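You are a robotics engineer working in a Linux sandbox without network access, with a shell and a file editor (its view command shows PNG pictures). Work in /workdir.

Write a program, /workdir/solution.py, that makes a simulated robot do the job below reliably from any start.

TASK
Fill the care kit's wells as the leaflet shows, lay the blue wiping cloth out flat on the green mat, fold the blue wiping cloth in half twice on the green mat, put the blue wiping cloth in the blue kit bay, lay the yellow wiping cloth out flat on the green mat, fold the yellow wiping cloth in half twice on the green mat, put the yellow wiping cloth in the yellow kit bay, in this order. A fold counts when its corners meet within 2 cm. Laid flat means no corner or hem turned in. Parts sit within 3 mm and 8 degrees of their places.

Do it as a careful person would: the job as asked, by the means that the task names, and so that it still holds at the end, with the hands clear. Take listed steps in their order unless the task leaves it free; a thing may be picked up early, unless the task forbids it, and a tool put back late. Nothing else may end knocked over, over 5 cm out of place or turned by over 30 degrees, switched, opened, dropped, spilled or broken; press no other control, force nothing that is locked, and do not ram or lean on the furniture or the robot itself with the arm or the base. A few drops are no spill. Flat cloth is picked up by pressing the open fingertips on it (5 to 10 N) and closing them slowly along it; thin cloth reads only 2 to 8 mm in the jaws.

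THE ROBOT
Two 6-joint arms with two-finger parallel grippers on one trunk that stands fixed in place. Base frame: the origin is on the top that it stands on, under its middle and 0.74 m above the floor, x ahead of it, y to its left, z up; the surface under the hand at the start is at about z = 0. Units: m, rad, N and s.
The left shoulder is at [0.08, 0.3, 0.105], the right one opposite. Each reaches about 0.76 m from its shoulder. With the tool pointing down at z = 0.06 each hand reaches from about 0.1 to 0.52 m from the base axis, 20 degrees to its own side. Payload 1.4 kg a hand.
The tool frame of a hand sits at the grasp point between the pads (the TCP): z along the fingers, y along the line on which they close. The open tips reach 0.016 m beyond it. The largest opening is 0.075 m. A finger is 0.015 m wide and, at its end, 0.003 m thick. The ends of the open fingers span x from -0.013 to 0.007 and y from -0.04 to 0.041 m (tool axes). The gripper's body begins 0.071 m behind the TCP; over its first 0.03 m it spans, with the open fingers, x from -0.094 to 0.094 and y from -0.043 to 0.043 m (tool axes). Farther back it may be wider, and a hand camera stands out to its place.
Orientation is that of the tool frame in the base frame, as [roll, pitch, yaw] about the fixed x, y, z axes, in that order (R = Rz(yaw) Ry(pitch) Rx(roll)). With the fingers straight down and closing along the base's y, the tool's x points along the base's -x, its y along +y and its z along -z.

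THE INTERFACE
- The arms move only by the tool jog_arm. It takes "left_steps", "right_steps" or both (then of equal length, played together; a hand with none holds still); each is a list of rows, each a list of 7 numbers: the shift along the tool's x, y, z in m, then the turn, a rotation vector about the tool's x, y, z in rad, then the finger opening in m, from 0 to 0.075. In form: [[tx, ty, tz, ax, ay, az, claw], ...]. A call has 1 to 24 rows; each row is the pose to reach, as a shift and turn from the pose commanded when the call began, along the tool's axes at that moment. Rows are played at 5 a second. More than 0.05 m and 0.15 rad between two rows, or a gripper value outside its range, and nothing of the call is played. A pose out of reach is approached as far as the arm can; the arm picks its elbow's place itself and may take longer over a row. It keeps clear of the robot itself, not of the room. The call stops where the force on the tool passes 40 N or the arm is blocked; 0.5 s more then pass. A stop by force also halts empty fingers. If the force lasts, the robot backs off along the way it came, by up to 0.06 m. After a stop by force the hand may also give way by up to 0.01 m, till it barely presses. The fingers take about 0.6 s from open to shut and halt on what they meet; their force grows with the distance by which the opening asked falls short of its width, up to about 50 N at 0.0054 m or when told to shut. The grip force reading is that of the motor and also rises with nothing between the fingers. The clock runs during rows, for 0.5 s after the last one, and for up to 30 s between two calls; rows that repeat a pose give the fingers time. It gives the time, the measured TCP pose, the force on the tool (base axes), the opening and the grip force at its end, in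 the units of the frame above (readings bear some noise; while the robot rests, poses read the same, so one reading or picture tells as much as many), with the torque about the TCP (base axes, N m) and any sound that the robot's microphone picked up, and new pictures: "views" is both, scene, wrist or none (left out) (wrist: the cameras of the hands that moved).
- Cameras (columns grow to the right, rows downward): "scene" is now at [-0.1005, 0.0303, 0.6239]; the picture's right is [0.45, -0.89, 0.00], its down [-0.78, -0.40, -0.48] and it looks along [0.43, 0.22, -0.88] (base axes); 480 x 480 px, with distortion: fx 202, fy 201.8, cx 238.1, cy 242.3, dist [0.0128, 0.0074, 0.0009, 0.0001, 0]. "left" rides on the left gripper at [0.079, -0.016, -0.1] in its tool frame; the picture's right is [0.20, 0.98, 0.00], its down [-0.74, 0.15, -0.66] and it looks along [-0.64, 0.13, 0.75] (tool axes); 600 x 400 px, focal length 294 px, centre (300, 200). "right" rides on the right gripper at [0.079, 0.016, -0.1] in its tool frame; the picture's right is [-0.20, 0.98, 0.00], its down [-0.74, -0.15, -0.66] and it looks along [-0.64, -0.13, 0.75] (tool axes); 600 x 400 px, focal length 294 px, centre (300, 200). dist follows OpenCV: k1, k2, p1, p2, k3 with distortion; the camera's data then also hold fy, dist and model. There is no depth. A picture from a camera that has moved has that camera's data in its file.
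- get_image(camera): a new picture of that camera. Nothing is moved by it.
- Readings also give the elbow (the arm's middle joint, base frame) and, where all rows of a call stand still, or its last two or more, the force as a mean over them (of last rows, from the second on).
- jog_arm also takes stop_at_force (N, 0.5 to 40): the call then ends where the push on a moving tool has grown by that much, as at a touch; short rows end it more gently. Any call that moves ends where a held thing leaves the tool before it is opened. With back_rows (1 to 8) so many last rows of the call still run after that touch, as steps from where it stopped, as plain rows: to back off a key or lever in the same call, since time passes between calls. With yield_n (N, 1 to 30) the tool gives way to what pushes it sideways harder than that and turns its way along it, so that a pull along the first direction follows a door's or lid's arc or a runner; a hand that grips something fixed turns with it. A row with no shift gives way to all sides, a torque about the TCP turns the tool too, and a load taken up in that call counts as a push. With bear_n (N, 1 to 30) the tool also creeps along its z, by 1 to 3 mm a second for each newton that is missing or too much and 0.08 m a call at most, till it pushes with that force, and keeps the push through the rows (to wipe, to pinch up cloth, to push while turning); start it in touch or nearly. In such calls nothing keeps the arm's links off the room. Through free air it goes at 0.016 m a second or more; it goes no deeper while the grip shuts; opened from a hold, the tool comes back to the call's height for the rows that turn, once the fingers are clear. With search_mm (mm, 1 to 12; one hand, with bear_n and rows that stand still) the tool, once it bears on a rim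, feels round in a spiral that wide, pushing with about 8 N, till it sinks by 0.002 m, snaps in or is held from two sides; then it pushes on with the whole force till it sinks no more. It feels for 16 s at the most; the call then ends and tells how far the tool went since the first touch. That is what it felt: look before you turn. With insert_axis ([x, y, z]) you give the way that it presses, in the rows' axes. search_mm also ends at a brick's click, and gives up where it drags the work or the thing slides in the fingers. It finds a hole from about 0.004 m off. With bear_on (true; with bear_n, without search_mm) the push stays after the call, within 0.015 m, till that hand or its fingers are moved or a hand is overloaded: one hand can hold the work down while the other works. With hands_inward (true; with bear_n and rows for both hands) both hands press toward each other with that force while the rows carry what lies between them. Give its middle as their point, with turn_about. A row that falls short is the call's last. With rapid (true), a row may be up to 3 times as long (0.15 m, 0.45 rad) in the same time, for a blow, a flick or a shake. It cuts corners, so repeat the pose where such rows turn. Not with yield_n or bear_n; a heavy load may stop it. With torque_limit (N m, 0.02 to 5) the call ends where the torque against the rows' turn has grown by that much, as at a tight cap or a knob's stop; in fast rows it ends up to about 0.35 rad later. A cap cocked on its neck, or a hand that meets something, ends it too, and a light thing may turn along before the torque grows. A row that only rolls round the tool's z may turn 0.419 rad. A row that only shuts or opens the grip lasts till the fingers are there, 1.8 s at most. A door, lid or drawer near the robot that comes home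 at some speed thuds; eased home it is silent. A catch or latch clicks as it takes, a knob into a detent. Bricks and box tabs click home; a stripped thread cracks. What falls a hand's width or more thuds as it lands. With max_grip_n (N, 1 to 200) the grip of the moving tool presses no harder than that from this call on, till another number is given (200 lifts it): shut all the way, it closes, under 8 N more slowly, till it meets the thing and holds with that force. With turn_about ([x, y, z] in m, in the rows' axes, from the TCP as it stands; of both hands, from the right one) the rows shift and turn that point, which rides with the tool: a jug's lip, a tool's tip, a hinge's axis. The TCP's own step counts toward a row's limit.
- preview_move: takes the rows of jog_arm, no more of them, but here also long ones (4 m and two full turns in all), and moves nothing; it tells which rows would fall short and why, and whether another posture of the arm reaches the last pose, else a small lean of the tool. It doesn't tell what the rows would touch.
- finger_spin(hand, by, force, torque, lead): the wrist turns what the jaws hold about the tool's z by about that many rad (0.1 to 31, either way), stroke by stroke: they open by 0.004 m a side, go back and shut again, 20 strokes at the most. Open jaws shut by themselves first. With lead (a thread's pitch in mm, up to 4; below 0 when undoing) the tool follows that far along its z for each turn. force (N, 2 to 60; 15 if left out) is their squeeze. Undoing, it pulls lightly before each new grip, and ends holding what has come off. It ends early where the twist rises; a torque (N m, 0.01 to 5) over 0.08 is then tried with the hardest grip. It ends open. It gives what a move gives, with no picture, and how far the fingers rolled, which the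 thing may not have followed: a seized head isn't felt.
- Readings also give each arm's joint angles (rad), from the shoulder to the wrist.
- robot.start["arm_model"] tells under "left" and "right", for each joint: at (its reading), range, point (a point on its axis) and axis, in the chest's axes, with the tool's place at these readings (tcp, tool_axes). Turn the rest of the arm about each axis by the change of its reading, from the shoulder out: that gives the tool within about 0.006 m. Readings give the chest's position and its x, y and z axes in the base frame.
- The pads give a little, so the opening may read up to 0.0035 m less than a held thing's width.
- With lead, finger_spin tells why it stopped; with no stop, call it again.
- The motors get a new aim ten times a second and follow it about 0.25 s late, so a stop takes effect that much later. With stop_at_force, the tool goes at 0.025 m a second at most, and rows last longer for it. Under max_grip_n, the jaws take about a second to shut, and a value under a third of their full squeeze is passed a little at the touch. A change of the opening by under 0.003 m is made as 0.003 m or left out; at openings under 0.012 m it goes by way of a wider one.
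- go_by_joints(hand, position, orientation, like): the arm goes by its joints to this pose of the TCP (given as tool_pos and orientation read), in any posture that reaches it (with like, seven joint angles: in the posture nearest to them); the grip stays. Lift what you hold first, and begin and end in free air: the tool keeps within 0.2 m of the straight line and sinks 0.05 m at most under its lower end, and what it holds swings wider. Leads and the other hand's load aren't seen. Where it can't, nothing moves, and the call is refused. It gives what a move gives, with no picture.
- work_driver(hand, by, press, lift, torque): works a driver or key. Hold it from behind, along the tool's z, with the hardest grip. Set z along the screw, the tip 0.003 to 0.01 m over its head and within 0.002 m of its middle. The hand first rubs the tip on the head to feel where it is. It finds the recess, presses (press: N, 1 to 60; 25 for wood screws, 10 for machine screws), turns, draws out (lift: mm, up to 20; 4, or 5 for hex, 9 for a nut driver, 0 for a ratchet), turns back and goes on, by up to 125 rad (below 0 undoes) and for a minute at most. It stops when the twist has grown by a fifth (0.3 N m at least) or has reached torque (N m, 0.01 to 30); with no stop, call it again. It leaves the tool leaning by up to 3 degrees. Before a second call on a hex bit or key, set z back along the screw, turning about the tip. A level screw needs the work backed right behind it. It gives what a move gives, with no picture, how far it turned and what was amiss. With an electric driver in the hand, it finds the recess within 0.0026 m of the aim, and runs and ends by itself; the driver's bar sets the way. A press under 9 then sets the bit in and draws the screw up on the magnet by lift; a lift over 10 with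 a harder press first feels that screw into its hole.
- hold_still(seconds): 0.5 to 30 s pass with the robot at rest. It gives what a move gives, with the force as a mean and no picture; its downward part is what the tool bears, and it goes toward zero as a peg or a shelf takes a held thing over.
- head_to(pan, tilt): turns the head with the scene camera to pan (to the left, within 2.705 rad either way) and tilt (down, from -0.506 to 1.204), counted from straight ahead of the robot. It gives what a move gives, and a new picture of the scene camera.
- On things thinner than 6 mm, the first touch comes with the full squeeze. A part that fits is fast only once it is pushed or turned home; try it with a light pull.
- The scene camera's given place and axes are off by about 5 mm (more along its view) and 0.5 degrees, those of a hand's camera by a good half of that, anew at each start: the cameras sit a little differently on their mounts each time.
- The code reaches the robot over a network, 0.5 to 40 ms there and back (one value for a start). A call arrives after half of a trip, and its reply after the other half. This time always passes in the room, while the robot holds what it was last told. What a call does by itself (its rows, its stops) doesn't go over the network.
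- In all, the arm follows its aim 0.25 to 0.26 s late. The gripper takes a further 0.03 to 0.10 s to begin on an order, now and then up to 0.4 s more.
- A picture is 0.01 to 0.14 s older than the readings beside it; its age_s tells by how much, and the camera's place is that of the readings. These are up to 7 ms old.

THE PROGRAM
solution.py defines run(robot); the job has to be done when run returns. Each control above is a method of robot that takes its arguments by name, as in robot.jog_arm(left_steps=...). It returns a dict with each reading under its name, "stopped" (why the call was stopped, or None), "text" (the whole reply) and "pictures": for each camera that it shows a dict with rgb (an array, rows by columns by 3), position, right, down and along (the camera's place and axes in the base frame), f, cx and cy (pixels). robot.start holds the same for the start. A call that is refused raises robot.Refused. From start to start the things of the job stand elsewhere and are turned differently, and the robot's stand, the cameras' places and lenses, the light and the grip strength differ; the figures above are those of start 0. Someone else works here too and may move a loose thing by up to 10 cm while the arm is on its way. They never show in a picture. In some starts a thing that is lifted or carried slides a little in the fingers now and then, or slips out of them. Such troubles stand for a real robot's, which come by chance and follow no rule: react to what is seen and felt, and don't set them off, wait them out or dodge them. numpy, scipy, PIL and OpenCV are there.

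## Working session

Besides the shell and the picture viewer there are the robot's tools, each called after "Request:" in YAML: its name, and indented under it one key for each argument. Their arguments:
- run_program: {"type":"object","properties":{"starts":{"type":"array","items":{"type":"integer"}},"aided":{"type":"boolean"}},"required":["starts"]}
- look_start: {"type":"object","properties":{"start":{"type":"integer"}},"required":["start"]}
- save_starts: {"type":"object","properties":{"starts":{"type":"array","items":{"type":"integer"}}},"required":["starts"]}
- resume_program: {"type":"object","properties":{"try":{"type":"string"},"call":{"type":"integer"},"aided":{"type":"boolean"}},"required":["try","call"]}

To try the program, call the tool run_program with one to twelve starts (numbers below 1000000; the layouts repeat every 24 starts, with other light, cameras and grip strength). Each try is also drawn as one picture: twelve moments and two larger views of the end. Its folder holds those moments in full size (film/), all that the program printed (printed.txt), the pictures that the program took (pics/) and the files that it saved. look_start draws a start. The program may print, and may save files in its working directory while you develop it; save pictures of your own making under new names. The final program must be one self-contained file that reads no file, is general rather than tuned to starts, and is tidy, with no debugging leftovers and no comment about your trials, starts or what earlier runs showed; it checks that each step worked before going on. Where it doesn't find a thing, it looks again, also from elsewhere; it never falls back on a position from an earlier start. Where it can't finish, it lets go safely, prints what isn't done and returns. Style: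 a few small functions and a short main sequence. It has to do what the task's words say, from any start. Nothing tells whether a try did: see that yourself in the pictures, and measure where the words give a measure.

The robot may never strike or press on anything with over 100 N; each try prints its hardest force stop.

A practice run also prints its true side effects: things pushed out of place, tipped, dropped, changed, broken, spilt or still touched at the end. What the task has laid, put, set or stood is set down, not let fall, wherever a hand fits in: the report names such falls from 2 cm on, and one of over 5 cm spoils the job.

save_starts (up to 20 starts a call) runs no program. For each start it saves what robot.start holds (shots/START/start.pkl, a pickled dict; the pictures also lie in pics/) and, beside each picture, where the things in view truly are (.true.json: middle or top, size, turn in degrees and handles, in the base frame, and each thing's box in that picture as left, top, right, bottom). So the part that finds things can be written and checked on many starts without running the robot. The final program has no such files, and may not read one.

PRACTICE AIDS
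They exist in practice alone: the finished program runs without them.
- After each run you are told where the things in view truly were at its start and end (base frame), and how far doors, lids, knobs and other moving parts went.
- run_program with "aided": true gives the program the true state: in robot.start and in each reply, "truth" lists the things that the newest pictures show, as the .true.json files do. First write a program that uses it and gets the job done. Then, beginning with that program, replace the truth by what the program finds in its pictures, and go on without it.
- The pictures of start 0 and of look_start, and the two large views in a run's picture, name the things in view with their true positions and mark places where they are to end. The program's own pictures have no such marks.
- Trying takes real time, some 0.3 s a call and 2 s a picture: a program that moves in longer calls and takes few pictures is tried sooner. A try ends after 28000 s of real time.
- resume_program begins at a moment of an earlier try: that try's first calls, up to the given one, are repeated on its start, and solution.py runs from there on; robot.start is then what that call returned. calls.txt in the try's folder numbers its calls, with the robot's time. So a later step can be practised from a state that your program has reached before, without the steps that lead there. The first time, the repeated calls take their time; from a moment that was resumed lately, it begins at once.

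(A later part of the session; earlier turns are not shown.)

View /workdir/tmp/a.png

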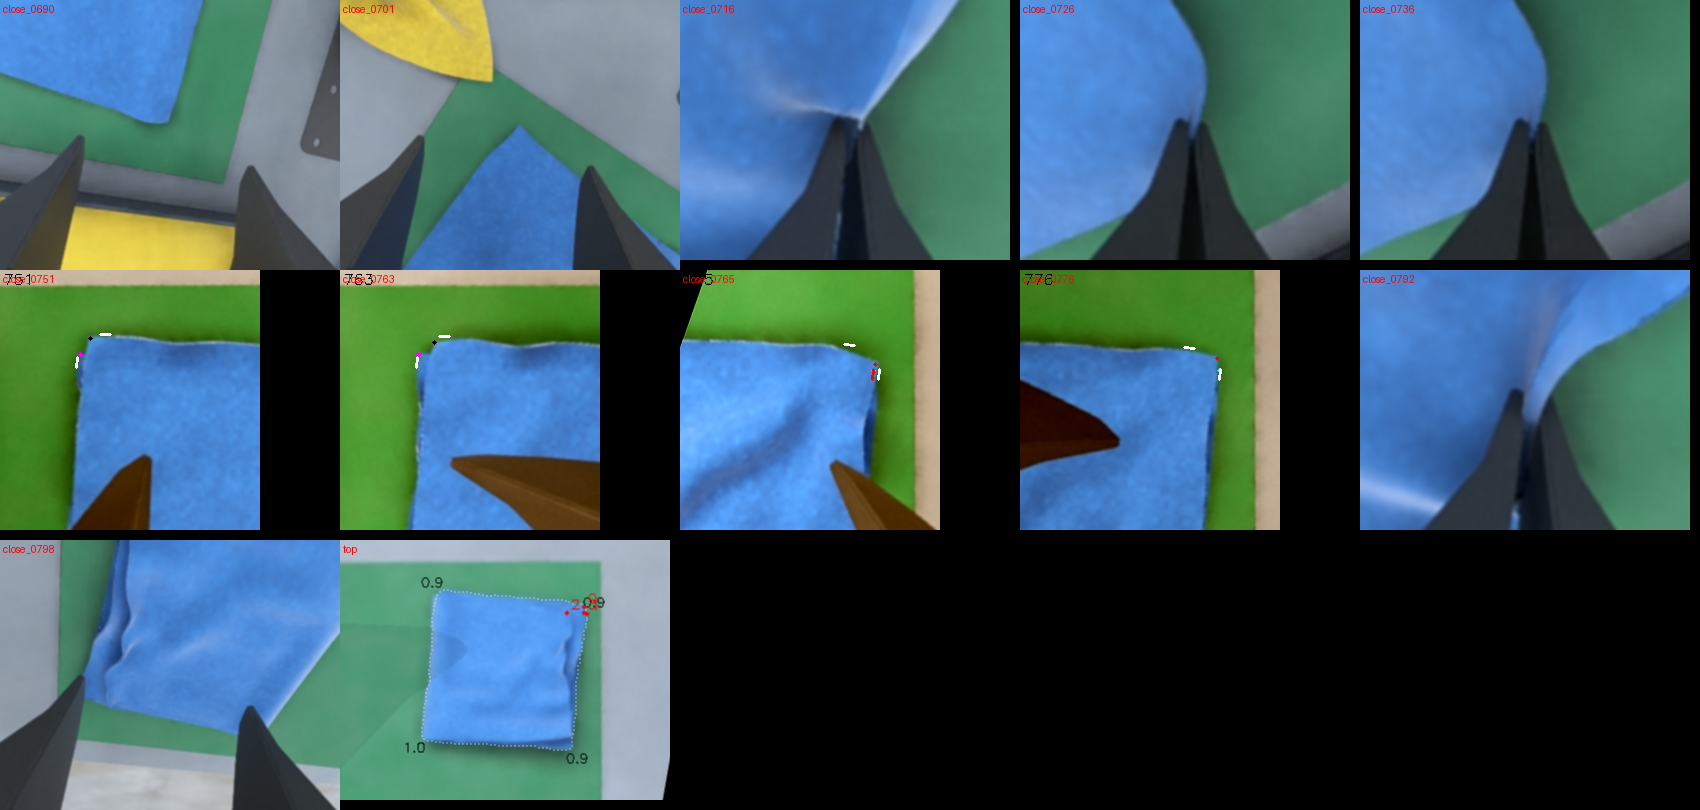

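```bash
cd /workdir && wc -l src/*.py dev/*.py | tail -80
```

```text
   513 src/cloth.py
   569 src/core.py
     8 src/main.py
   327 src/parts.py
     4 dev/arms.py
    23 dev/body1.py
    17 dev/body2.py
    13 dev/body3.py
    14 dev/body4.py
    78 dev/cal0.py
    28 dev/cal1.py
    37 dev/cal2.py
     7 dev/crops.py
    40 dev/dry.py
    15 dev/e1.py
    19 dev/e2.py
    39 dev/e3.py
    11 dev/e4.py
    13 dev/firsts.py
    12 dev/folds.py
    80 dev/kin0.py
    23 dev/lay0.py
    20 dev/lay1.py
    65 dev/log.py
    83 dev/log_cloth.py
    13 dev/log_parts.py
    20 dev/m_body.py
    25 dev/m_c1.py
    23 dev/m_c10.py
    26 dev/m_c11.py
     6 dev/m_c12.py
     9 dev/m_c13.py
    29 dev/m_c2.py
    40 dev/m_c3.py
    35 dev/m_c4.py
     6 dev/m_c5.py
    10 dev/m_c6.py
    30 dev/m_c7.py
    19 dev/m_c8.py
    16 dev/m_c9.py
     9 dev/m_d1.py
    26 dev/m_d2.py
    11 dev/m_dry.py
    33 dev/m_f1.py
    39 dev/m_g1.py
    12 dev/m_g2.py
    36 dev/m_g3.py
     9 dev/m_g4.py
    18 dev/m_g5.py
    14 dev/m_stiff.py
    11 dev/mont.py
    12 dev/moves.py
    29 dev/off.py
    15 dev/outl.py
     5 dev/pics.py
     6 dev/plays.py
    15 dev/pv.py
     2 dev/quiet.py
    16 dev/spreads.py
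    16 dev/tex.py
    17 dev/tex2.py
    16 dev/tips.py
    20 dev/viz.py
  2752 total
```

```bash
cd /workdir && cat src/core.py
```

```text
"""Fills the care kit's wells, then spreads, folds and stows the two wiping cloths."""
import contextlib
import itertools
from collections import namedtuple

import cv2
import numpy as np
from scipy import ndimage
from scipy.interpolate import CubicHermiteSpline
from scipy.spatial import KDTree
from scipy.spatial.transform import Rotation

UP = np.array([0.0, 0.0, 1.0])
OPEN = 0.075
TIP = np.array([-0.003, 0.0, 0.016])
MAT_HALF, MAT_TOP = 0.185, 0.002
HEAD_POLE = np.array([-0.02, 0.0, 0.0])

# The tray's frame lies midway between its bays: x towards the blue bay, y towards the wells.
TRAY_BOX, TRAY_TOP, TRAY_FLOOR = (-0.196, 0.196, -0.0985, 0.1825), 0.024, 0.0045
BAY_HALF, PAD_HALF, WELL_ROW, WELL_PLAY = 0.095, 0.091, 0.142, 0.0008
HIDDEN, SHADE, BLACK, WHITE, RED, ORANGE, YELLOW, GREEN, DEEP_GREEN, BLUE, PURPLE = range(11)
BAY_X = {BLUE: 0.097, YELLOW: -0.097}

# The parts in the leaflet's order. A band is (foot, top, half length, half width, colour).
Part = namedtuple("Part", "name well_x round grip_z bands")
PARTS = (
    Part("cleaner bottle", -0.1627, True, 0.058, ((0, .033, .021, .021, BLUE), (.033, .074, .021, .021, WHITE),
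                                                  (.074, .082, .021, .021, BLUE), (.094, .110, .011, .011, WHITE))),
    Part("defoamer bottle", -0.1038, True, 0.040, ((0, .023, .016, .016, ORANGE), (.023, .054, .016, .016, WHITE),
                                                   (.054, .061, .016, .016, ORANGE), (.070, .085, .010, .010, BLACK))),
    Part("test strip tube", -0.0528, True, 0.050, ((0, .029, .013, .013, YELLOW), (.029, .056, .013, .013, WHITE),
                                                   (.056, .062, .013, .013, YELLOW), (.062, .074, .014, .014, WHITE))),
    Part("grease pot", 0.0063, True, 0.022, ((0, .033, .023, .023, WHITE), (.033, .044, .024, .024, RED))),
    Part("drain stopper", 0.0712, True, 0.022, ((0, .027, .018, .018, BLACK), (.027, .040, .0203, .0203, BLACK))),
    Part("fuse case", 0.1242, False, 0.024, ((0, .036, .022, .011, PURPLE), (.036, .046, .023, .012, PURPLE))),
    Part("hand brush", 0.1722, False, 0.019, ((0, .028, .028, .015, DEEP_GREEN), (.028, .044, .025, .012, WHITE))),
)


class Trouble(Exception):
    """A step did not come out as it should."""


# ---------------------------------------------------------------- geometry

def frame(shift=(0, 0, 0), turn=(0, 0, 0)):
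    """Homogeneous transforms from shifts and rotation vectors; both may be stacks."""
    shift, turn = np.broadcast_arrays(np.asarray(shift, float), np.asarray(turn, float))
    out = np.zeros(shift.shape[:-1] + (4, 4))
    out[..., :3, :3] = Rotation.from_rotvec(turn.reshape(-1, 3).copy()).as_matrix().reshape(turn.shape + (3,))
    out[..., :3, 3], out[..., 3, 3] = shift, 1
    return out


def level(x, y, yaw=0.0, z=0.0):
    return frame((x, y, z), (0, 0, yaw))


def apply(pose, points):
    return np.asarray(points) @ np.swapaxes(pose[..., :3, :3], -1, -2) + (
        pose[..., :3, 3] if np.ndim(points) == 1 else pose[..., None, :3, 3])


def turn_of(pose):
    return Rotation.from_matrix(pose[..., :3, :3]).as_rotvec()


def raised(pose, by):
    return frame(UP * by) @ pose


def heading(vector):
    return np.arctan2(vector[..., 1], vector[..., 0])


def ahead(yaw):
    return np.stack([np.cos(yaw), np.sin(yaw), np.zeros_like(yaw)], -1)


def wrap(angle, period=2 * np.pi):
    return (angle + period / 2) % period - period / 2


def norm(vector):
    return np.linalg.norm(vector, axis=-1)


def unit(vector):
    return vector / (norm(vector)[..., None] + 1e-12)


def hand_pose(tip, yaw, tilt=0.0, cant=0.0):
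    """The tool with its fingertips at `tip` and its camera facing `yaw`. The fingers point that way by `tilt`,
    and to the right of it by `cant`."""
    yaw, tilt, cant = (np.asarray(angle, float)[..., None] for angle in (yaw, tilt, cant))
    return frame(tip, yaw * UP) @ frame(turn=cant * [-1, 0, 0]) @ frame(turn=(np.pi - tilt) * [0, 1, 0]) @ frame(-TIP)


def tip_of(pose):
    return apply(pose, TIP)


def between(first, last, count=8):
    """`count` poses on the straight way from `first` (left out) to `last`."""
    share = np.arange(1, count + 1)[:, None] / count
    step = np.linalg.inv(first) @ last
    return first @ frame(share * step[:3, 3], share * turn_of(step))


# ---------------------------------------------------------------- arms

class Arm:
    """One arm's kinematics, as read and as corrected by the errors that the pictures reveal."""
    JOINTS = [0, 1, 3, 4, 5, 6]
    STIFFNESS = np.array([80, 80, 80, 10, 10, 10])
    STRAIGHT_ELBOW = 0.24
    # Joint zeros, sag, backlash, the base's place and the camera's mount.
    ERROR_SPREAD = np.r_[.008, .012, .015, .03, .03, .03, [.015] * 3, [.05] * 3, [.002] * 6,
                         [.003] * 3, .006, .015, .004, [.003] * 3, [.005] * 3]

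    def __init__(self, side, start, errors):
        self.side, self.errors = side, errors
        model, chest = start["arm_model"][side], np.array(start["chest position"])
        self.at, self.limits, self.axes = (np.array(model[key])[self.JOINTS] for key in ("at", "range", "axis"))
        self.points = np.array(model["point"])[self.JOINTS] + chest
        self.tool = frame(model["tcp"] + chest, Rotation.from_matrix(np.transpose(model["tool_axes"])).as_rotvec())
        self.base = self.points[0] * [1, 1, 0]
        self.straighten()
        self.read(start)
        self.mount = np.linalg.inv(self.chain(self.q)[-1] @ self.tool) @ camera_pose(start["pictures"][side])
        self.command, self.goal, self.grip = self.q, self.q, OPEN

    def straighten(self):
        """Restates the model with the arm pointing ahead and the wrist in its plane, as `inverse` needs it."""
        straight = np.r_[0, self.at[1:4], self.limits[4].mean(), 0]
        links = self.chain(straight)
        self.points = np.array([apply(link, point) for link, point in zip(links, self.points)])
        self.axes = np.array([link[:3, :3] @ axis for link, axis in zip(links, self.axes)])
        self.at, self.tool = straight, links[-1] @ self.tool
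        self.wrist = self.points[5] + self.axes[5] * ((self.points[4] - self.points[5]) @ self.axes[5])

    def read(self, reply):
        self.q = np.array(reply[self.side + "_joint angles"])[self.JOINTS]
        self.width = reply[self.side + "_gripper_width"]

    def chain(self, q):
        turns = frame(self.points, (q - self.at)[..., None] * self.axes) @ frame(-self.points)
        return list(itertools.accumulate(np.moveaxis(turns, -3, 0), np.matmul))

    def inverse(self, pose):
        """Joint angles for poses as read; NaN where the arm is too short."""
        wrist = apply(pose @ np.linalg.inv(self.tool), self.wrist) - self.base
        swing = heading(wrist)
        rest = (np.linalg.inv(frame(turn=swing[..., None] * UP) @ self.tool) @ pose)[..., :3, :3]
        pitch = np.arctan2(rest[..., 0, 2], rest[..., 2, 2])
        yaw, roll = np.arcsin(-rest[..., 1, 2].clip(-1, 1)), np.arctan2(rest[..., 1, 0], rest[..., 1, 1])
        knots = (np.vstack([self.points[1:4], self.wrist]) - self.base) @ [1, 0, 1j]
        upper, fore, hand = np.diff(knots)
        span = norm(wrist[..., :2]) + 1j * wrist[..., 2] - hand * np.exp(-1j * pitch) - knots[0]
        with np.errstate(invalid="ignore"):
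            bend = np.arccos((abs(upper) ** 2 + abs(span) ** 2 - abs(fore) ** 2) / (2 * abs(upper) * abs(span)))
            elbow = abs(upper) * np.exp(1j * (np.angle(span) + bend))
            first, second = np.angle(upper / elbow), np.angle(fore / (span - elbow))
        signs = np.sign([self.axes[0, 2], 1, 1, 1, self.axes[4] @ self.tool[:3, 0], self.axes[5] @ self.tool[:3, 2]])
        return self.at + signs * np.stack([swing, first, second - first, pitch - second, yaw, roll], -1)

    def levers(self, q, spot, force):
        """The joints' torques that make this spot of the hand push with that force."""
        links = self.chain(q)
        return np.stack([np.cross(link[..., :3, :3] @ axis, apply(links[-1], spot) - apply(link, point)) @ force
                         for link, point, axis in zip(links, self.points, self.axes)], -1)

    def windup(self, force):
        """How far the soft joints have to be sent beyond their goal for the fingertips to push with this force."""
        return self.levers(self.goal, apply(self.tool, TIP), force) / self.STIFFNESS

    def true_pose(self, q, errors=None, lag=0.0):
        zero, sag, backlash, base, _ = np.split(self.errors if errors is None else errors, 5, -1)
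        levers = self.levers(q, self.wrist + 0.06 * self.tool[:3, 2], -UP)
        bent = self.chain(q + zero + sag * levers + backlash * np.tanh(lag / 0.002))[-1] @ self.tool
        return frame(self.base + base[..., :3], base[..., 3:]) @ frame(-self.base) @ bent

    def camera(self, errors):
        mount = frame(errors[..., 24:27], errors[..., 27:30])
        return self.true_pose(self.q, errors, self.command - self.q) @ self.mount @ mount

    @property
    def pose(self):
        """Where the tool truly is."""
        return self.true_pose(self.q, lag=self.command - self.q)

    @property
    def aim(self):
        """Where the tool was last sent."""
        return self.true_pose(self.goal)

    def solve(self, pose):
        """Joint angles that truly bring the tool to these poses."""
        q = self.inverse(pose)
        for _ in range(3):
            near = np.where(np.isnan(q), self.at, q)
            q = self.inverse(self.chain(near)[-1] @ self.tool @ np.linalg.inv(self.true_pose(near)) @ pose)
        return q

    def leeway(self, pose):
        """How far the hand stays from the arm's own base and from the head's pole at these poses."""
        spots = apply(pose, [self.mount[:3, 3], 0 * UP, *itertools.product((-0.09, 0.005), (-0.05, 0.05), [-0.07])])
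        from_base = (spots - self.base - UP * spots[..., 2:].clip(max=0.1)) * [1, 0.8, 1]
        return np.minimum(norm(from_base), norm((spots - HEAD_POLE)[..., :2])).min(-1) - 0.094

    def room(self, pose):
        """How far (about rad) the arm stays from its limits at these poses; below zero where they are out of reach."""
        q = self.solve(pose)
        ends = (np.minimum(q - self.limits[:, 0], self.limits[:, 1] - q) - [0, 0, .2, 0, .2, 0]).min(-1)
        return np.nan_to_num(np.min([ends, (q[..., 2] - self.STRAIGHT_ELBOW) / 5, 10 * self.leeway(pose)], 0), nan=-9.0)

    def unwound(self, pose, room):
        """These poses, turned about the fingers as far as the wrist's roll needs."""
        for _ in range(2):
            roll = self.inverse(pose)[..., 5]
            pose = pose @ frame(TIP, (roll.clip(*self.limits[5] + [room, -room]) - roll)[..., None]
                                * (self.axes[5] @ self.tool[:3, :3])) @ frame(-TIP)
        return pose

    def leaned(self, pose, room=0.04):
        """These poses, with the fingers leaning in or out about their tips as far as the joints need."""
        tip = tip_of(pose)
        leans = np.multiply.outer(np.radians(sorted(range(-40, 100), key=abs)), unit(np.cross(tip - self.base, UP)))
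        poses = self.unwound(frame(tip, leans) @ frame(-tip) @ pose, room + 0.07)
        rooms = self.room(poses).clip(max=room)
        if (beyond := rooms.max(0) < -0.1).any():
            raise Trouble(f"the {self.side} hand does not reach {tip[beyond][0].round(2)}")
        return np.take_along_axis(poses, (rooms - 0.03 * norm(leans)).argmax(0)[None, ..., None, None], 0)[0]

    def rows(self, path, grips):
        steps = np.linalg.inv(self.chain(self.command)[-1] @ self.tool) @ self.chain(path)[-1] @ self.tool
        return np.c_[steps[:, :3, 3], turn_of(steps), np.clip(grips, 0, OPEN)].tolist()


# ---------------------------------------------------------------- pictures

def camera_pose(picture):
    axes = np.transpose([picture["right"], picture["down"], picture["along"]])
    return frame(picture["position"], Rotation.from_matrix(axes).as_rotvec())


def colour_labels(rgb):
    hue, saturation, value = cv2.split(cv2.cvtColor(rgb / np.float32(255), cv2.COLOR_RGB2HSV))
    by_hue = np.array([RED, ORANGE, YELLOW, GREEN, BLUE, PURPLE, RED], np.uint8)
    labels = by_hue[np.digitize(hue, [9, 33, 75, 180, 238, 310])]
    plain = (saturation < np.where(labels == BLUE, 0.42, 0.3)) | (saturation * value < np.where(labels == BLUE, .13, .08))
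    labels[plain] = np.where(value[plain] < 0.43, BLACK, WHITE)
    if (labels == GREEN).sum() > 2000:
        labels[(labels == GREEN) & (saturation > np.percentile(saturation[labels == GREEN], 30) + 0.15)] = DEEP_GREEN
    return labels


def finger_corners(width, side):
    """The corners of one finger in the tool's frame."""
    ends = (((-0.008, 0.002), 0.003, 0.016), ((-0.075, 0.010), 0.026, -0.062), ((-0.09, 0.008), 0.022, -0.085))
    return np.array([(x, side * (width / 2 + y), z) for xs, thick, z in ends for x in xs for y in (0, thick)])


class View:
    """A picture with its colours labelled and its camera's true pose."""

    def __init__(self, picture, arm=None):
        self.focal = np.array([picture["f"], picture.get("fy", picture["f"])])
        self.centre = np.array([picture["cx"], picture["cy"]]) - 0.5
        self.pose, rgb = camera_pose(picture), np.ascontiguousarray(picture["rgb"])
        if "dist" in picture:
            matrix = np.vstack([np.c_[np.diag(self.focal), self.centre], [0, 0, 1]])
            rgb = cv2.undistort(rgb, matrix, np.array(picture["dist"], float))
        self.rgb = cv2.GaussianBlur(rgb.astype(np.float32), (0, 0), 0.7)
        self.labels = colour_labels(self.rgb)
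        if arm:
            self.hide_hand(self.pose @ np.linalg.inv(arm.mount @ frame(arm.errors[24:27], arm.errors[27:])), arm.width)

    def hide_hand(self, tool, width):
        near = np.zeros(self.labels.shape, np.uint8)
        near[int(0.8 * len(near)):] = 1
        for side in (-1, 1):
            outline = self.project(apply(tool, finger_corners(width, side)))
            cv2.fillConvexPoly(near, cv2.convexHull(outline.astype(np.int32)), 1)
        dark = (self.labels == BLACK) & (cv2.dilate(near, np.ones((21, 21))) > 0)
        self.labels[dark | (cv2.erode(near, np.ones((13, 13))) > 0)] = HIDDEN

    @property
    def eye(self):
        return self.pose[:3, 3]

    def project(self, points, pose=None):
        local = apply(np.linalg.inv(self.pose if pose is None else pose), points)
        return (local[..., :2] / np.maximum(local[..., 2:], 1e-4) * self.focal + self.centre).clip(-9999, 9999)

    def ground(self, pixels, height):
        """Where the rays through these pixels meet the level `height`."""
        flat = (np.asarray(pixels, float) - self.centre) / self.focal
        rays = np.concatenate([flat, np.ones_like(flat[..., :1])], -1) @ self.pose[:3, :3].T
        return self.eye + rays * (height - self.eye[2]) / np.minimum(rays[..., 2:], -1e-3)

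    def label_at(self, pixels):
        column, row = np.moveaxis(np.rint(pixels).astype(int), -1, 0)
        rows, columns = self.labels.shape
        inside = (column >= 0) & (column < columns) & (row >= 0) & (row < rows)
        return np.where(inside, self.labels[row.clip(0, rows - 1), column.clip(0, columns - 1)], HIDDEN)

    def edges(self, points, tangents, outward, colours, reach):
        """Seeks each model point's edge within `reach` pixels. SHADE stands for an edge that is darker inside.

        Gives which edges were found, their pixels and their normals."""
        pixels = self.project(points)
        normals = unit((self.project(points + 1e-4 * tangents) - pixels) @ [[0, 1], [-1, 0]])
        normals *= np.sign(((self.project(points + 1e-4 * outward) - pixels) * normals).sum(1))[:, None]
        offsets = np.arange(-np.ceil(reach) - 3, np.ceil(reach) + 3.1, 0.5)
        track = (pixels[:, None] + normals[:, None] * offsets[:, None]).astype(np.float32)
        rgb, labels = cv2.remap(self.rgb, track, None, cv2.INTER_LINEAR), self.label_at(track)
        change, inner, outer, own = rgb[:, 7:-5] - rgb[:, 5:-7], labels[:, :-12], labels[:, 12:], colours[:, None]
        strength = np.where(own == SHADE, change.mean(2), np.abs(change) @ [0.3, 0.5, 0.2])
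        beside = np.where(own == GREEN, outer < YELLOW, (outer != own) | (own == DEEP_GREEN))
        fits = np.where(own == SHADE, np.maximum(inner, outer) <= WHITE, (inner == own) & beside)
        fits &= (np.minimum(inner, outer) != HIDDEN) & (strength >= ndimage.maximum_filter1d(strength, 3).clip(4))
        best = np.where(fits, strength, 0)[:, 1:-1].argmax(1) + 1
        every = np.arange(len(points))
        before, peak, after = (strength[every, best + k] for k in (-1, 0, 1))
        offset = offsets[best + 6] + 0.25 * (before - after) / np.minimum(before - 2 * peak + after, -1e-6)
        found = fits[every, best]
        return found, (pixels + normals * offset[:, None])[found], normals[found]


def robust_step(slopes, misses, stiffness, drift, reach):
    """A change of parameters that removes the pixel misses, held back by a prior and deaf to outliers."""
    step = np.zeros(len(drift))
    for scale in reach * np.array([1, 0.5, 0.25, 0.15, 0.15]):
        weights = 1 / (1 + ((misses + slopes @ step) / scale) ** 2) ** 2 / max(1, reach / 4) ** 2
        certainty = stiffness + slopes.T @ (slopes * weights[:, None])
        step = -np.linalg.solve(certainty, slopes.T @ (weights * misses) + stiffness @ drift)
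    return step, certainty


def box_outline(left, right, near, far, count):
    """Points on a rectangle's sides, clear of its corners, and their outward directions."""
    outward = np.repeat(ahead(np.arange(4) * np.pi / 2).round(), count, 0)
    square = outward + np.cross(UP, outward) * np.tile(np.linspace(-0.85, 0.85, count), 4)[:, None]
    return square * [(right - left) / 2, (far - near) / 2, 0] + [(left + right) / 2, (near + far) / 2, 0], outward


def mat_edges(eye):
    points, outward = box_outline(-MAT_HALF, MAT_HALF, -MAT_HALF, MAT_HALF, 40)
    points[:, 2] = np.where(((eye - points) * outward).sum(1) < 0, MAT_TOP, 0)
    return points, outward, np.full(len(points), GREEN)


def tray_edges(eye):
    points, outward = box_outline(*TRAY_BOX, 30)
    points[:, 2] = np.where(((eye - points) * outward).sum(1) < 0, TRAY_TOP, 0)
    edges = [(points, outward, SHADE)]
    for colour, x in BAY_X.items():
        points, outward = box_outline(x - PAD_HALF, x + PAD_HALF, -PAD_HALF, PAD_HALF, 16)
        seen = ((eye - points) * outward).sum(1) < 0.1 * eye[2]
        edges.append((points[seen] + UP * TRAY_FLOOR, outward[seen], colour))
    for part in PARTS:
        along, across = np.add(part.bands[0][2:4], WELL_PLAY)
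        ring = ahead(np.arange(20) * np.pi / 10)
        points, outward = (ring * along, ring) if part.round else box_outline(-across, across, -along, along, 5)
        edges.append((points + [part.well_x, WELL_ROW, TRAY_TOP], outward, SHADE))
    points, outward, colours = zip(*edges)
    return np.vstack(points), np.vstack(outward), np.repeat(colours, [len(group) for group in points])


# ---------------------------------------------------------------- the robot at its table

class Rig:
    """Moves the arms and takes pictures. Each picture of the mat or the tray refines one joint estimate of
    their places and of the arms' and cameras' errors."""
    LEFT, RIGHT, SCENE, MAT, TRAY, SHOT = (slice(a, b) for a, b in itertools.pairwise((0, 30, 60, 66, 69, 72, 78)))
    SPREAD = np.r_[Arm.ERROR_SPREAD, Arm.ERROR_SPREAD, .006, .006, .012, [.01] * 3, [.02, .02, .06] * 2,
                   [.0007] * 3, [.003] * 3]

    def __init__(self, robot):
        self.robot = robot
        self.state, self.doubt = np.zeros(len(self.SPREAD)), np.diag(self.SPREAD ** 2)
        self.left = Arm("left", robot.start, self.state[self.LEFT])
        self.right = Arm("right", robot.start, self.state[self.RIGHT])
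        self.arms = (self.left, self.right)

    @property
    def mat(self):
        return level(*self.state[self.MAT])

    @property
    def tray(self):
        return level(*self.state[self.TRAY])

    def snap(self, arm=None):
        name = arm.side if arm else "scene"
        return View(self.robot.get_image(camera=name)["pictures"][name], arm)

    def look(self, arm=None):
        return self.register(self.snap(arm), arm)

    def register(self, view, arm):
        """Fits the edges of the mat and the tray to the view, and gives it back with its true pose."""
        given = view.pose

        def camera(state):
            scene, shot = state[..., self.SCENE], state[..., self.SHOT]
            pose = (arm.camera(state[..., self.LEFT if arm is self.left else self.RIGHT]) if arm
                    else given @ frame(scene[..., :3], scene[..., 3:]))
            return pose @ frame(shot[..., :3], shot[..., 3:])

        self.state[self.SHOT] = self.doubt[self.SHOT] = self.doubt[:, self.SHOT] = 0
        self.doubt[self.SHOT, self.SHOT] = np.diag(self.SPREAD[self.SHOT] ** 2)
        prior, stiffness = self.state.copy(), np.linalg.inv(self.doubt)
        for reach in (32, 16, 8, 4, 3, 2.5):
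            states = self.state + 1e-6 * np.eye(len(prior) + 1, len(prior), -1)
            cameras = camera(states)
            view.pose = cameras[0]
            misses = np.hstack([self.edge_misses(view, cameras, states[:, part], model, reach)
                                for part, model in ((self.MAT, mat_edges), (self.TRAY, tray_edges))])
            slopes = (misses[1:] - misses[0]).T / 1e-6
            expected = np.sqrt(((slopes @ self.doubt) * slopes).sum(1))
            likely = np.abs(misses[0] - slopes @ (self.state - prior)) < 3.5 * expected + 1
            step, certainty = robust_step(slopes[likely], misses[0, likely], stiffness, self.state - prior, reach)
            self.state += step
        self.doubt, view.pose = np.linalg.inv(certainty), camera(self.state)
        return view

    @staticmethod
    def edge_misses(view, cameras, places, model, reach):
        places = frame(places * [1, 1, 0], places * UP)
        local, outward, colours = model(apply(np.linalg.inv(places[0]), view.eye))
        if reach > 8:
            local, outward, colours = (values[colours != SHADE] for values in (local, outward, colours))
        outward = outward @ places[0, :3, :3].T
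        found, pixels, normals = view.edges(apply(places[0], local), np.cross(UP, outward), outward, colours, reach)
        return ((view.project(apply(places, local[found]), cameras) - pixels) * normals).sum(-1)

    def jog(self, **arguments):
        try:
            reply = self.robot.jog_arm(**arguments)
        except self.robot.Refused as refusal:
            raise Trouble(f"the robot refused a move: {refusal}") from refusal
        for arm in self.arms:
            arm.read(reply)
        return reply

    def rebase(self, arm):
        """Makes the measured pose the commanded one, after a move that the robot has cut short."""
        pose = arm.chain(arm.q)[-1] @ arm.tool
        with contextlib.suppress(self.robot.Refused):
            self.robot.go_by_joints(hand=arm.side, position=pose[:3, 3].tolist(),
                                    orientation=Rotation.from_matrix(pose[:3, :3]).as_euler("xyz").tolist())

    def play(self, paths, grips=None, trimmed=False, **options):
        """Plays joint paths, one for each arm that moves. `trimmed` keeps the correction that `settle` found."""
        count = len(next(iter(paths.values())))
        grips = {arm: np.broadcast_to((grips or {}).get(arm, arm.grip), count) for arm in paths}
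        trims = {arm: (arm.command - arm.goal) * trimmed for arm in paths}
        paths = {arm: np.clip(path, *(arm.limits + [0.005, -0.005]).T) for arm, path in paths.items()}
        for chunk in np.array_split(np.arange(count), -(-count // 24)):
            rows = {arm.side + "_steps": arm.rows(path[chunk] + trims[arm], grips[arm][chunk])
                    for arm, path in paths.items()}
            reply = self.jog(**rows, **options)
            short = "out of reach" in reply["text"]
            stopped = reply["stopped"] or short and "the robot cut a move short"
            for arm, path in paths.items():
                if short:
                    self.rebase(arm)
                arm.goal, arm.grip = arm.q if stopped else path[chunk[-1]], grips[arm][chunk[-1]]
                arm.command = arm.q if stopped else arm.goal + trims[arm]
            if stopped:
                raise Trouble(stopped)

    def follow(self, paths, speed=0.15, grips=None, rest=0, **options):
        """Plays finely spaced joint paths at this speed of the faster hand, then rests for so many rows."""
        if any(np.isnan(path).any() for path in paths.values()):
            raise Trouble("a move leads out of reach")
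        tools = np.array([arm.chain(path)[-1] @ arm.tool for arm, path in paths.items()])
        steps = np.linalg.inv(tools[:, :-1]) @ tools[:, 1:]
        turns = norm(turn_of(steps.reshape(-1, 4, 4))).reshape(len(paths), -1)
        clock = np.r_[0, np.cumsum(np.maximum(norm(steps[..., :3, 3]) * 5 / speed, turns / 0.13).max(0) + 1e-9)]
        ticks = np.r_[np.linspace(0, clock[-1], int(clock[-1]) + 2)[1:], [clock[-1]] * rest]
        self.play({arm: np.transpose([np.interp(ticks, clock, angles) for angles in path.T])
                   for arm, path in paths.items()}, grips, **options)

    def move(self, ways, room=None, **options):
        """Takes the hands in straight lines through their poses. With `room`, they lean wherever the reach needs it."""
        poses = {arm: np.concatenate([*map(between, [arm.aim, *way], way)]) for arm, way in ways.items()}
        self.follow({arm: np.vstack([arm.goal, arm.solve(way if room is None else arm.leaned(way, room))])
                     for arm, way in poses.items()}, **options)

    def swing(self, poses, grips=None):
        """Takes each arm to its pose by turning the joints evenly; for free air."""
        self.follow({arm: np.linspace(arm.command, arm.solve(pose), 30) for arm, pose in poses.items()}, 0.23, grips, 1)

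    def set_grip(self, arm, widths, **options):
        self.play({arm: np.tile(arm.goal, (len(widths), 1))}, {arm: widths}, trimmed=True, **options)

    def press(self, arms, force):
        """Has the fingertips push with this force from where they are, until the next move that is not `trimmed`."""
        goals = {arm: arm.goal for arm in arms}
        self.play({arm: arm.goal + [arm.windup(force * UP / 2), arm.windup(force)] for arm in arms})
        for arm, goal in goals.items():
            arm.goal = goal

    def settle(self, arm, pose):
        """Works the joints' friction and the load's sag off, until the fingertips are at the pose."""
        goal = arm.solve(pose)
        for _ in range(4):
            if norm(apply(arm.pose, TIP) - apply(pose, TIP)) < 0.0012:
                break
            self.play({arm: (arm.command + 0.7 * np.clip(goal - arm.q, -0.03, 0.03))[None]})
        arm.goal = goal

    def viewpoint(self, arm, eye, target):
        """A pose that shows `target` in the free part of the hand's picture, from `eye` or a little lower."""
        for drop in np.arange(0, 0.15, 0.02):
            place = np.asarray(eye) - UP * drop
            sight = unit(np.asarray(target) - place)
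            facing = Rotation.align_vectors([sight], [[0, -0.22, 1]])[0].as_rotvec()
            rolls = np.linspace(0, 2 * np.pi, 72, endpoint=False)[:, None] * sight
            poses = frame(place, rolls) @ frame(turn=facing) @ np.linalg.inv(arm.mount)
            poses = poses[arm.room(poses) > 0.04]
            if len(poses):
                return poses[np.abs(arm.solve(poses) - arm.goal).max(1).argmin()]
        raise Trouble(f"the {arm.side} camera cannot look at {np.round(target, 2)}")

    def look_from(self, arm, eye, target):
        self.swing({arm: self.viewpoint(arm, eye, target)}, {arm: OPEN})
        return self.look(arm)


def patches(view, colour, height):
    """The patches of one colour on the table, seen at that height, as (area, points), the largest first."""
    step = 0.004
    grid = np.stack(np.meshgrid(np.arange(0, 0.65, step), np.arange(-0.5, 0.95, step), [height]), -1)[:, :, 0]
    marks, count = ndimage.label(ndimage.binary_opening(view.label_at(view.project(grid)) == colour))
    found = [grid[marks == mark] for mark in range(1, count + 1)]
    return sorted(((len(points) * step ** 2, points) for points in found), key=lambda patch: -patch[0])


def find_square(view, colour, side, fill):
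    """The middle and the turn of a square patch of that colour and size, or None."""
    for area, points in patches(view, colour, MAT_TOP):
        middle, sides, angle = cv2.minAreaRect(points[:, :2].astype(np.float32))
        if np.abs(np.divide(sides, side) - 1).max() < 0.17 and area > fill * np.prod(sides):
            return np.r_[middle, wrap(np.radians(angle), np.pi / 2)]
    return None


def find_mat_and_tray(rig):
    """Finds both in the scene camera's picture, with the left arm turned out of its way."""
    rig.robot.head_to(pan=0.35, tilt=1.0)
    rig.move({arm: [arm.leaned(raised(arm.aim, 0.1))] for arm in rig.arms})
    squares = {}
    for swing in (-0.7, 0.9, -0.95, 0.5):
        rig.swing({rig.left: hand_pose(rig.left.base + 0.48 * ahead(swing) + 0.2 * UP, swing, 0.65)})
        view = rig.snap()
        for colour, side, fill in ((GREEN, 2 * MAT_HALF, 0.6), (BLUE, 2 * PAD_HALF, 0.7), (YELLOW, 2 * PAD_HALF, 0.7)):
            square = find_square(view, colour, side, fill)
            if square is not None:
                squares[colour] = square
        if len(squares) == 3 and abs(norm((squares[BLUE] - squares[YELLOW])[:2]) - 2 * BAY_X[BLUE]) < 0.03:
            rig.state[rig.MAT] = squares[GREEN]
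            rig.state[rig.TRAY] = *(squares[BLUE] + squares[YELLOW])[:2] / 2, heading(squares[BLUE] - squares[YELLOW])
            return rig.register(view, None)
    raise Trouble("the mat and the tray were not found")
```

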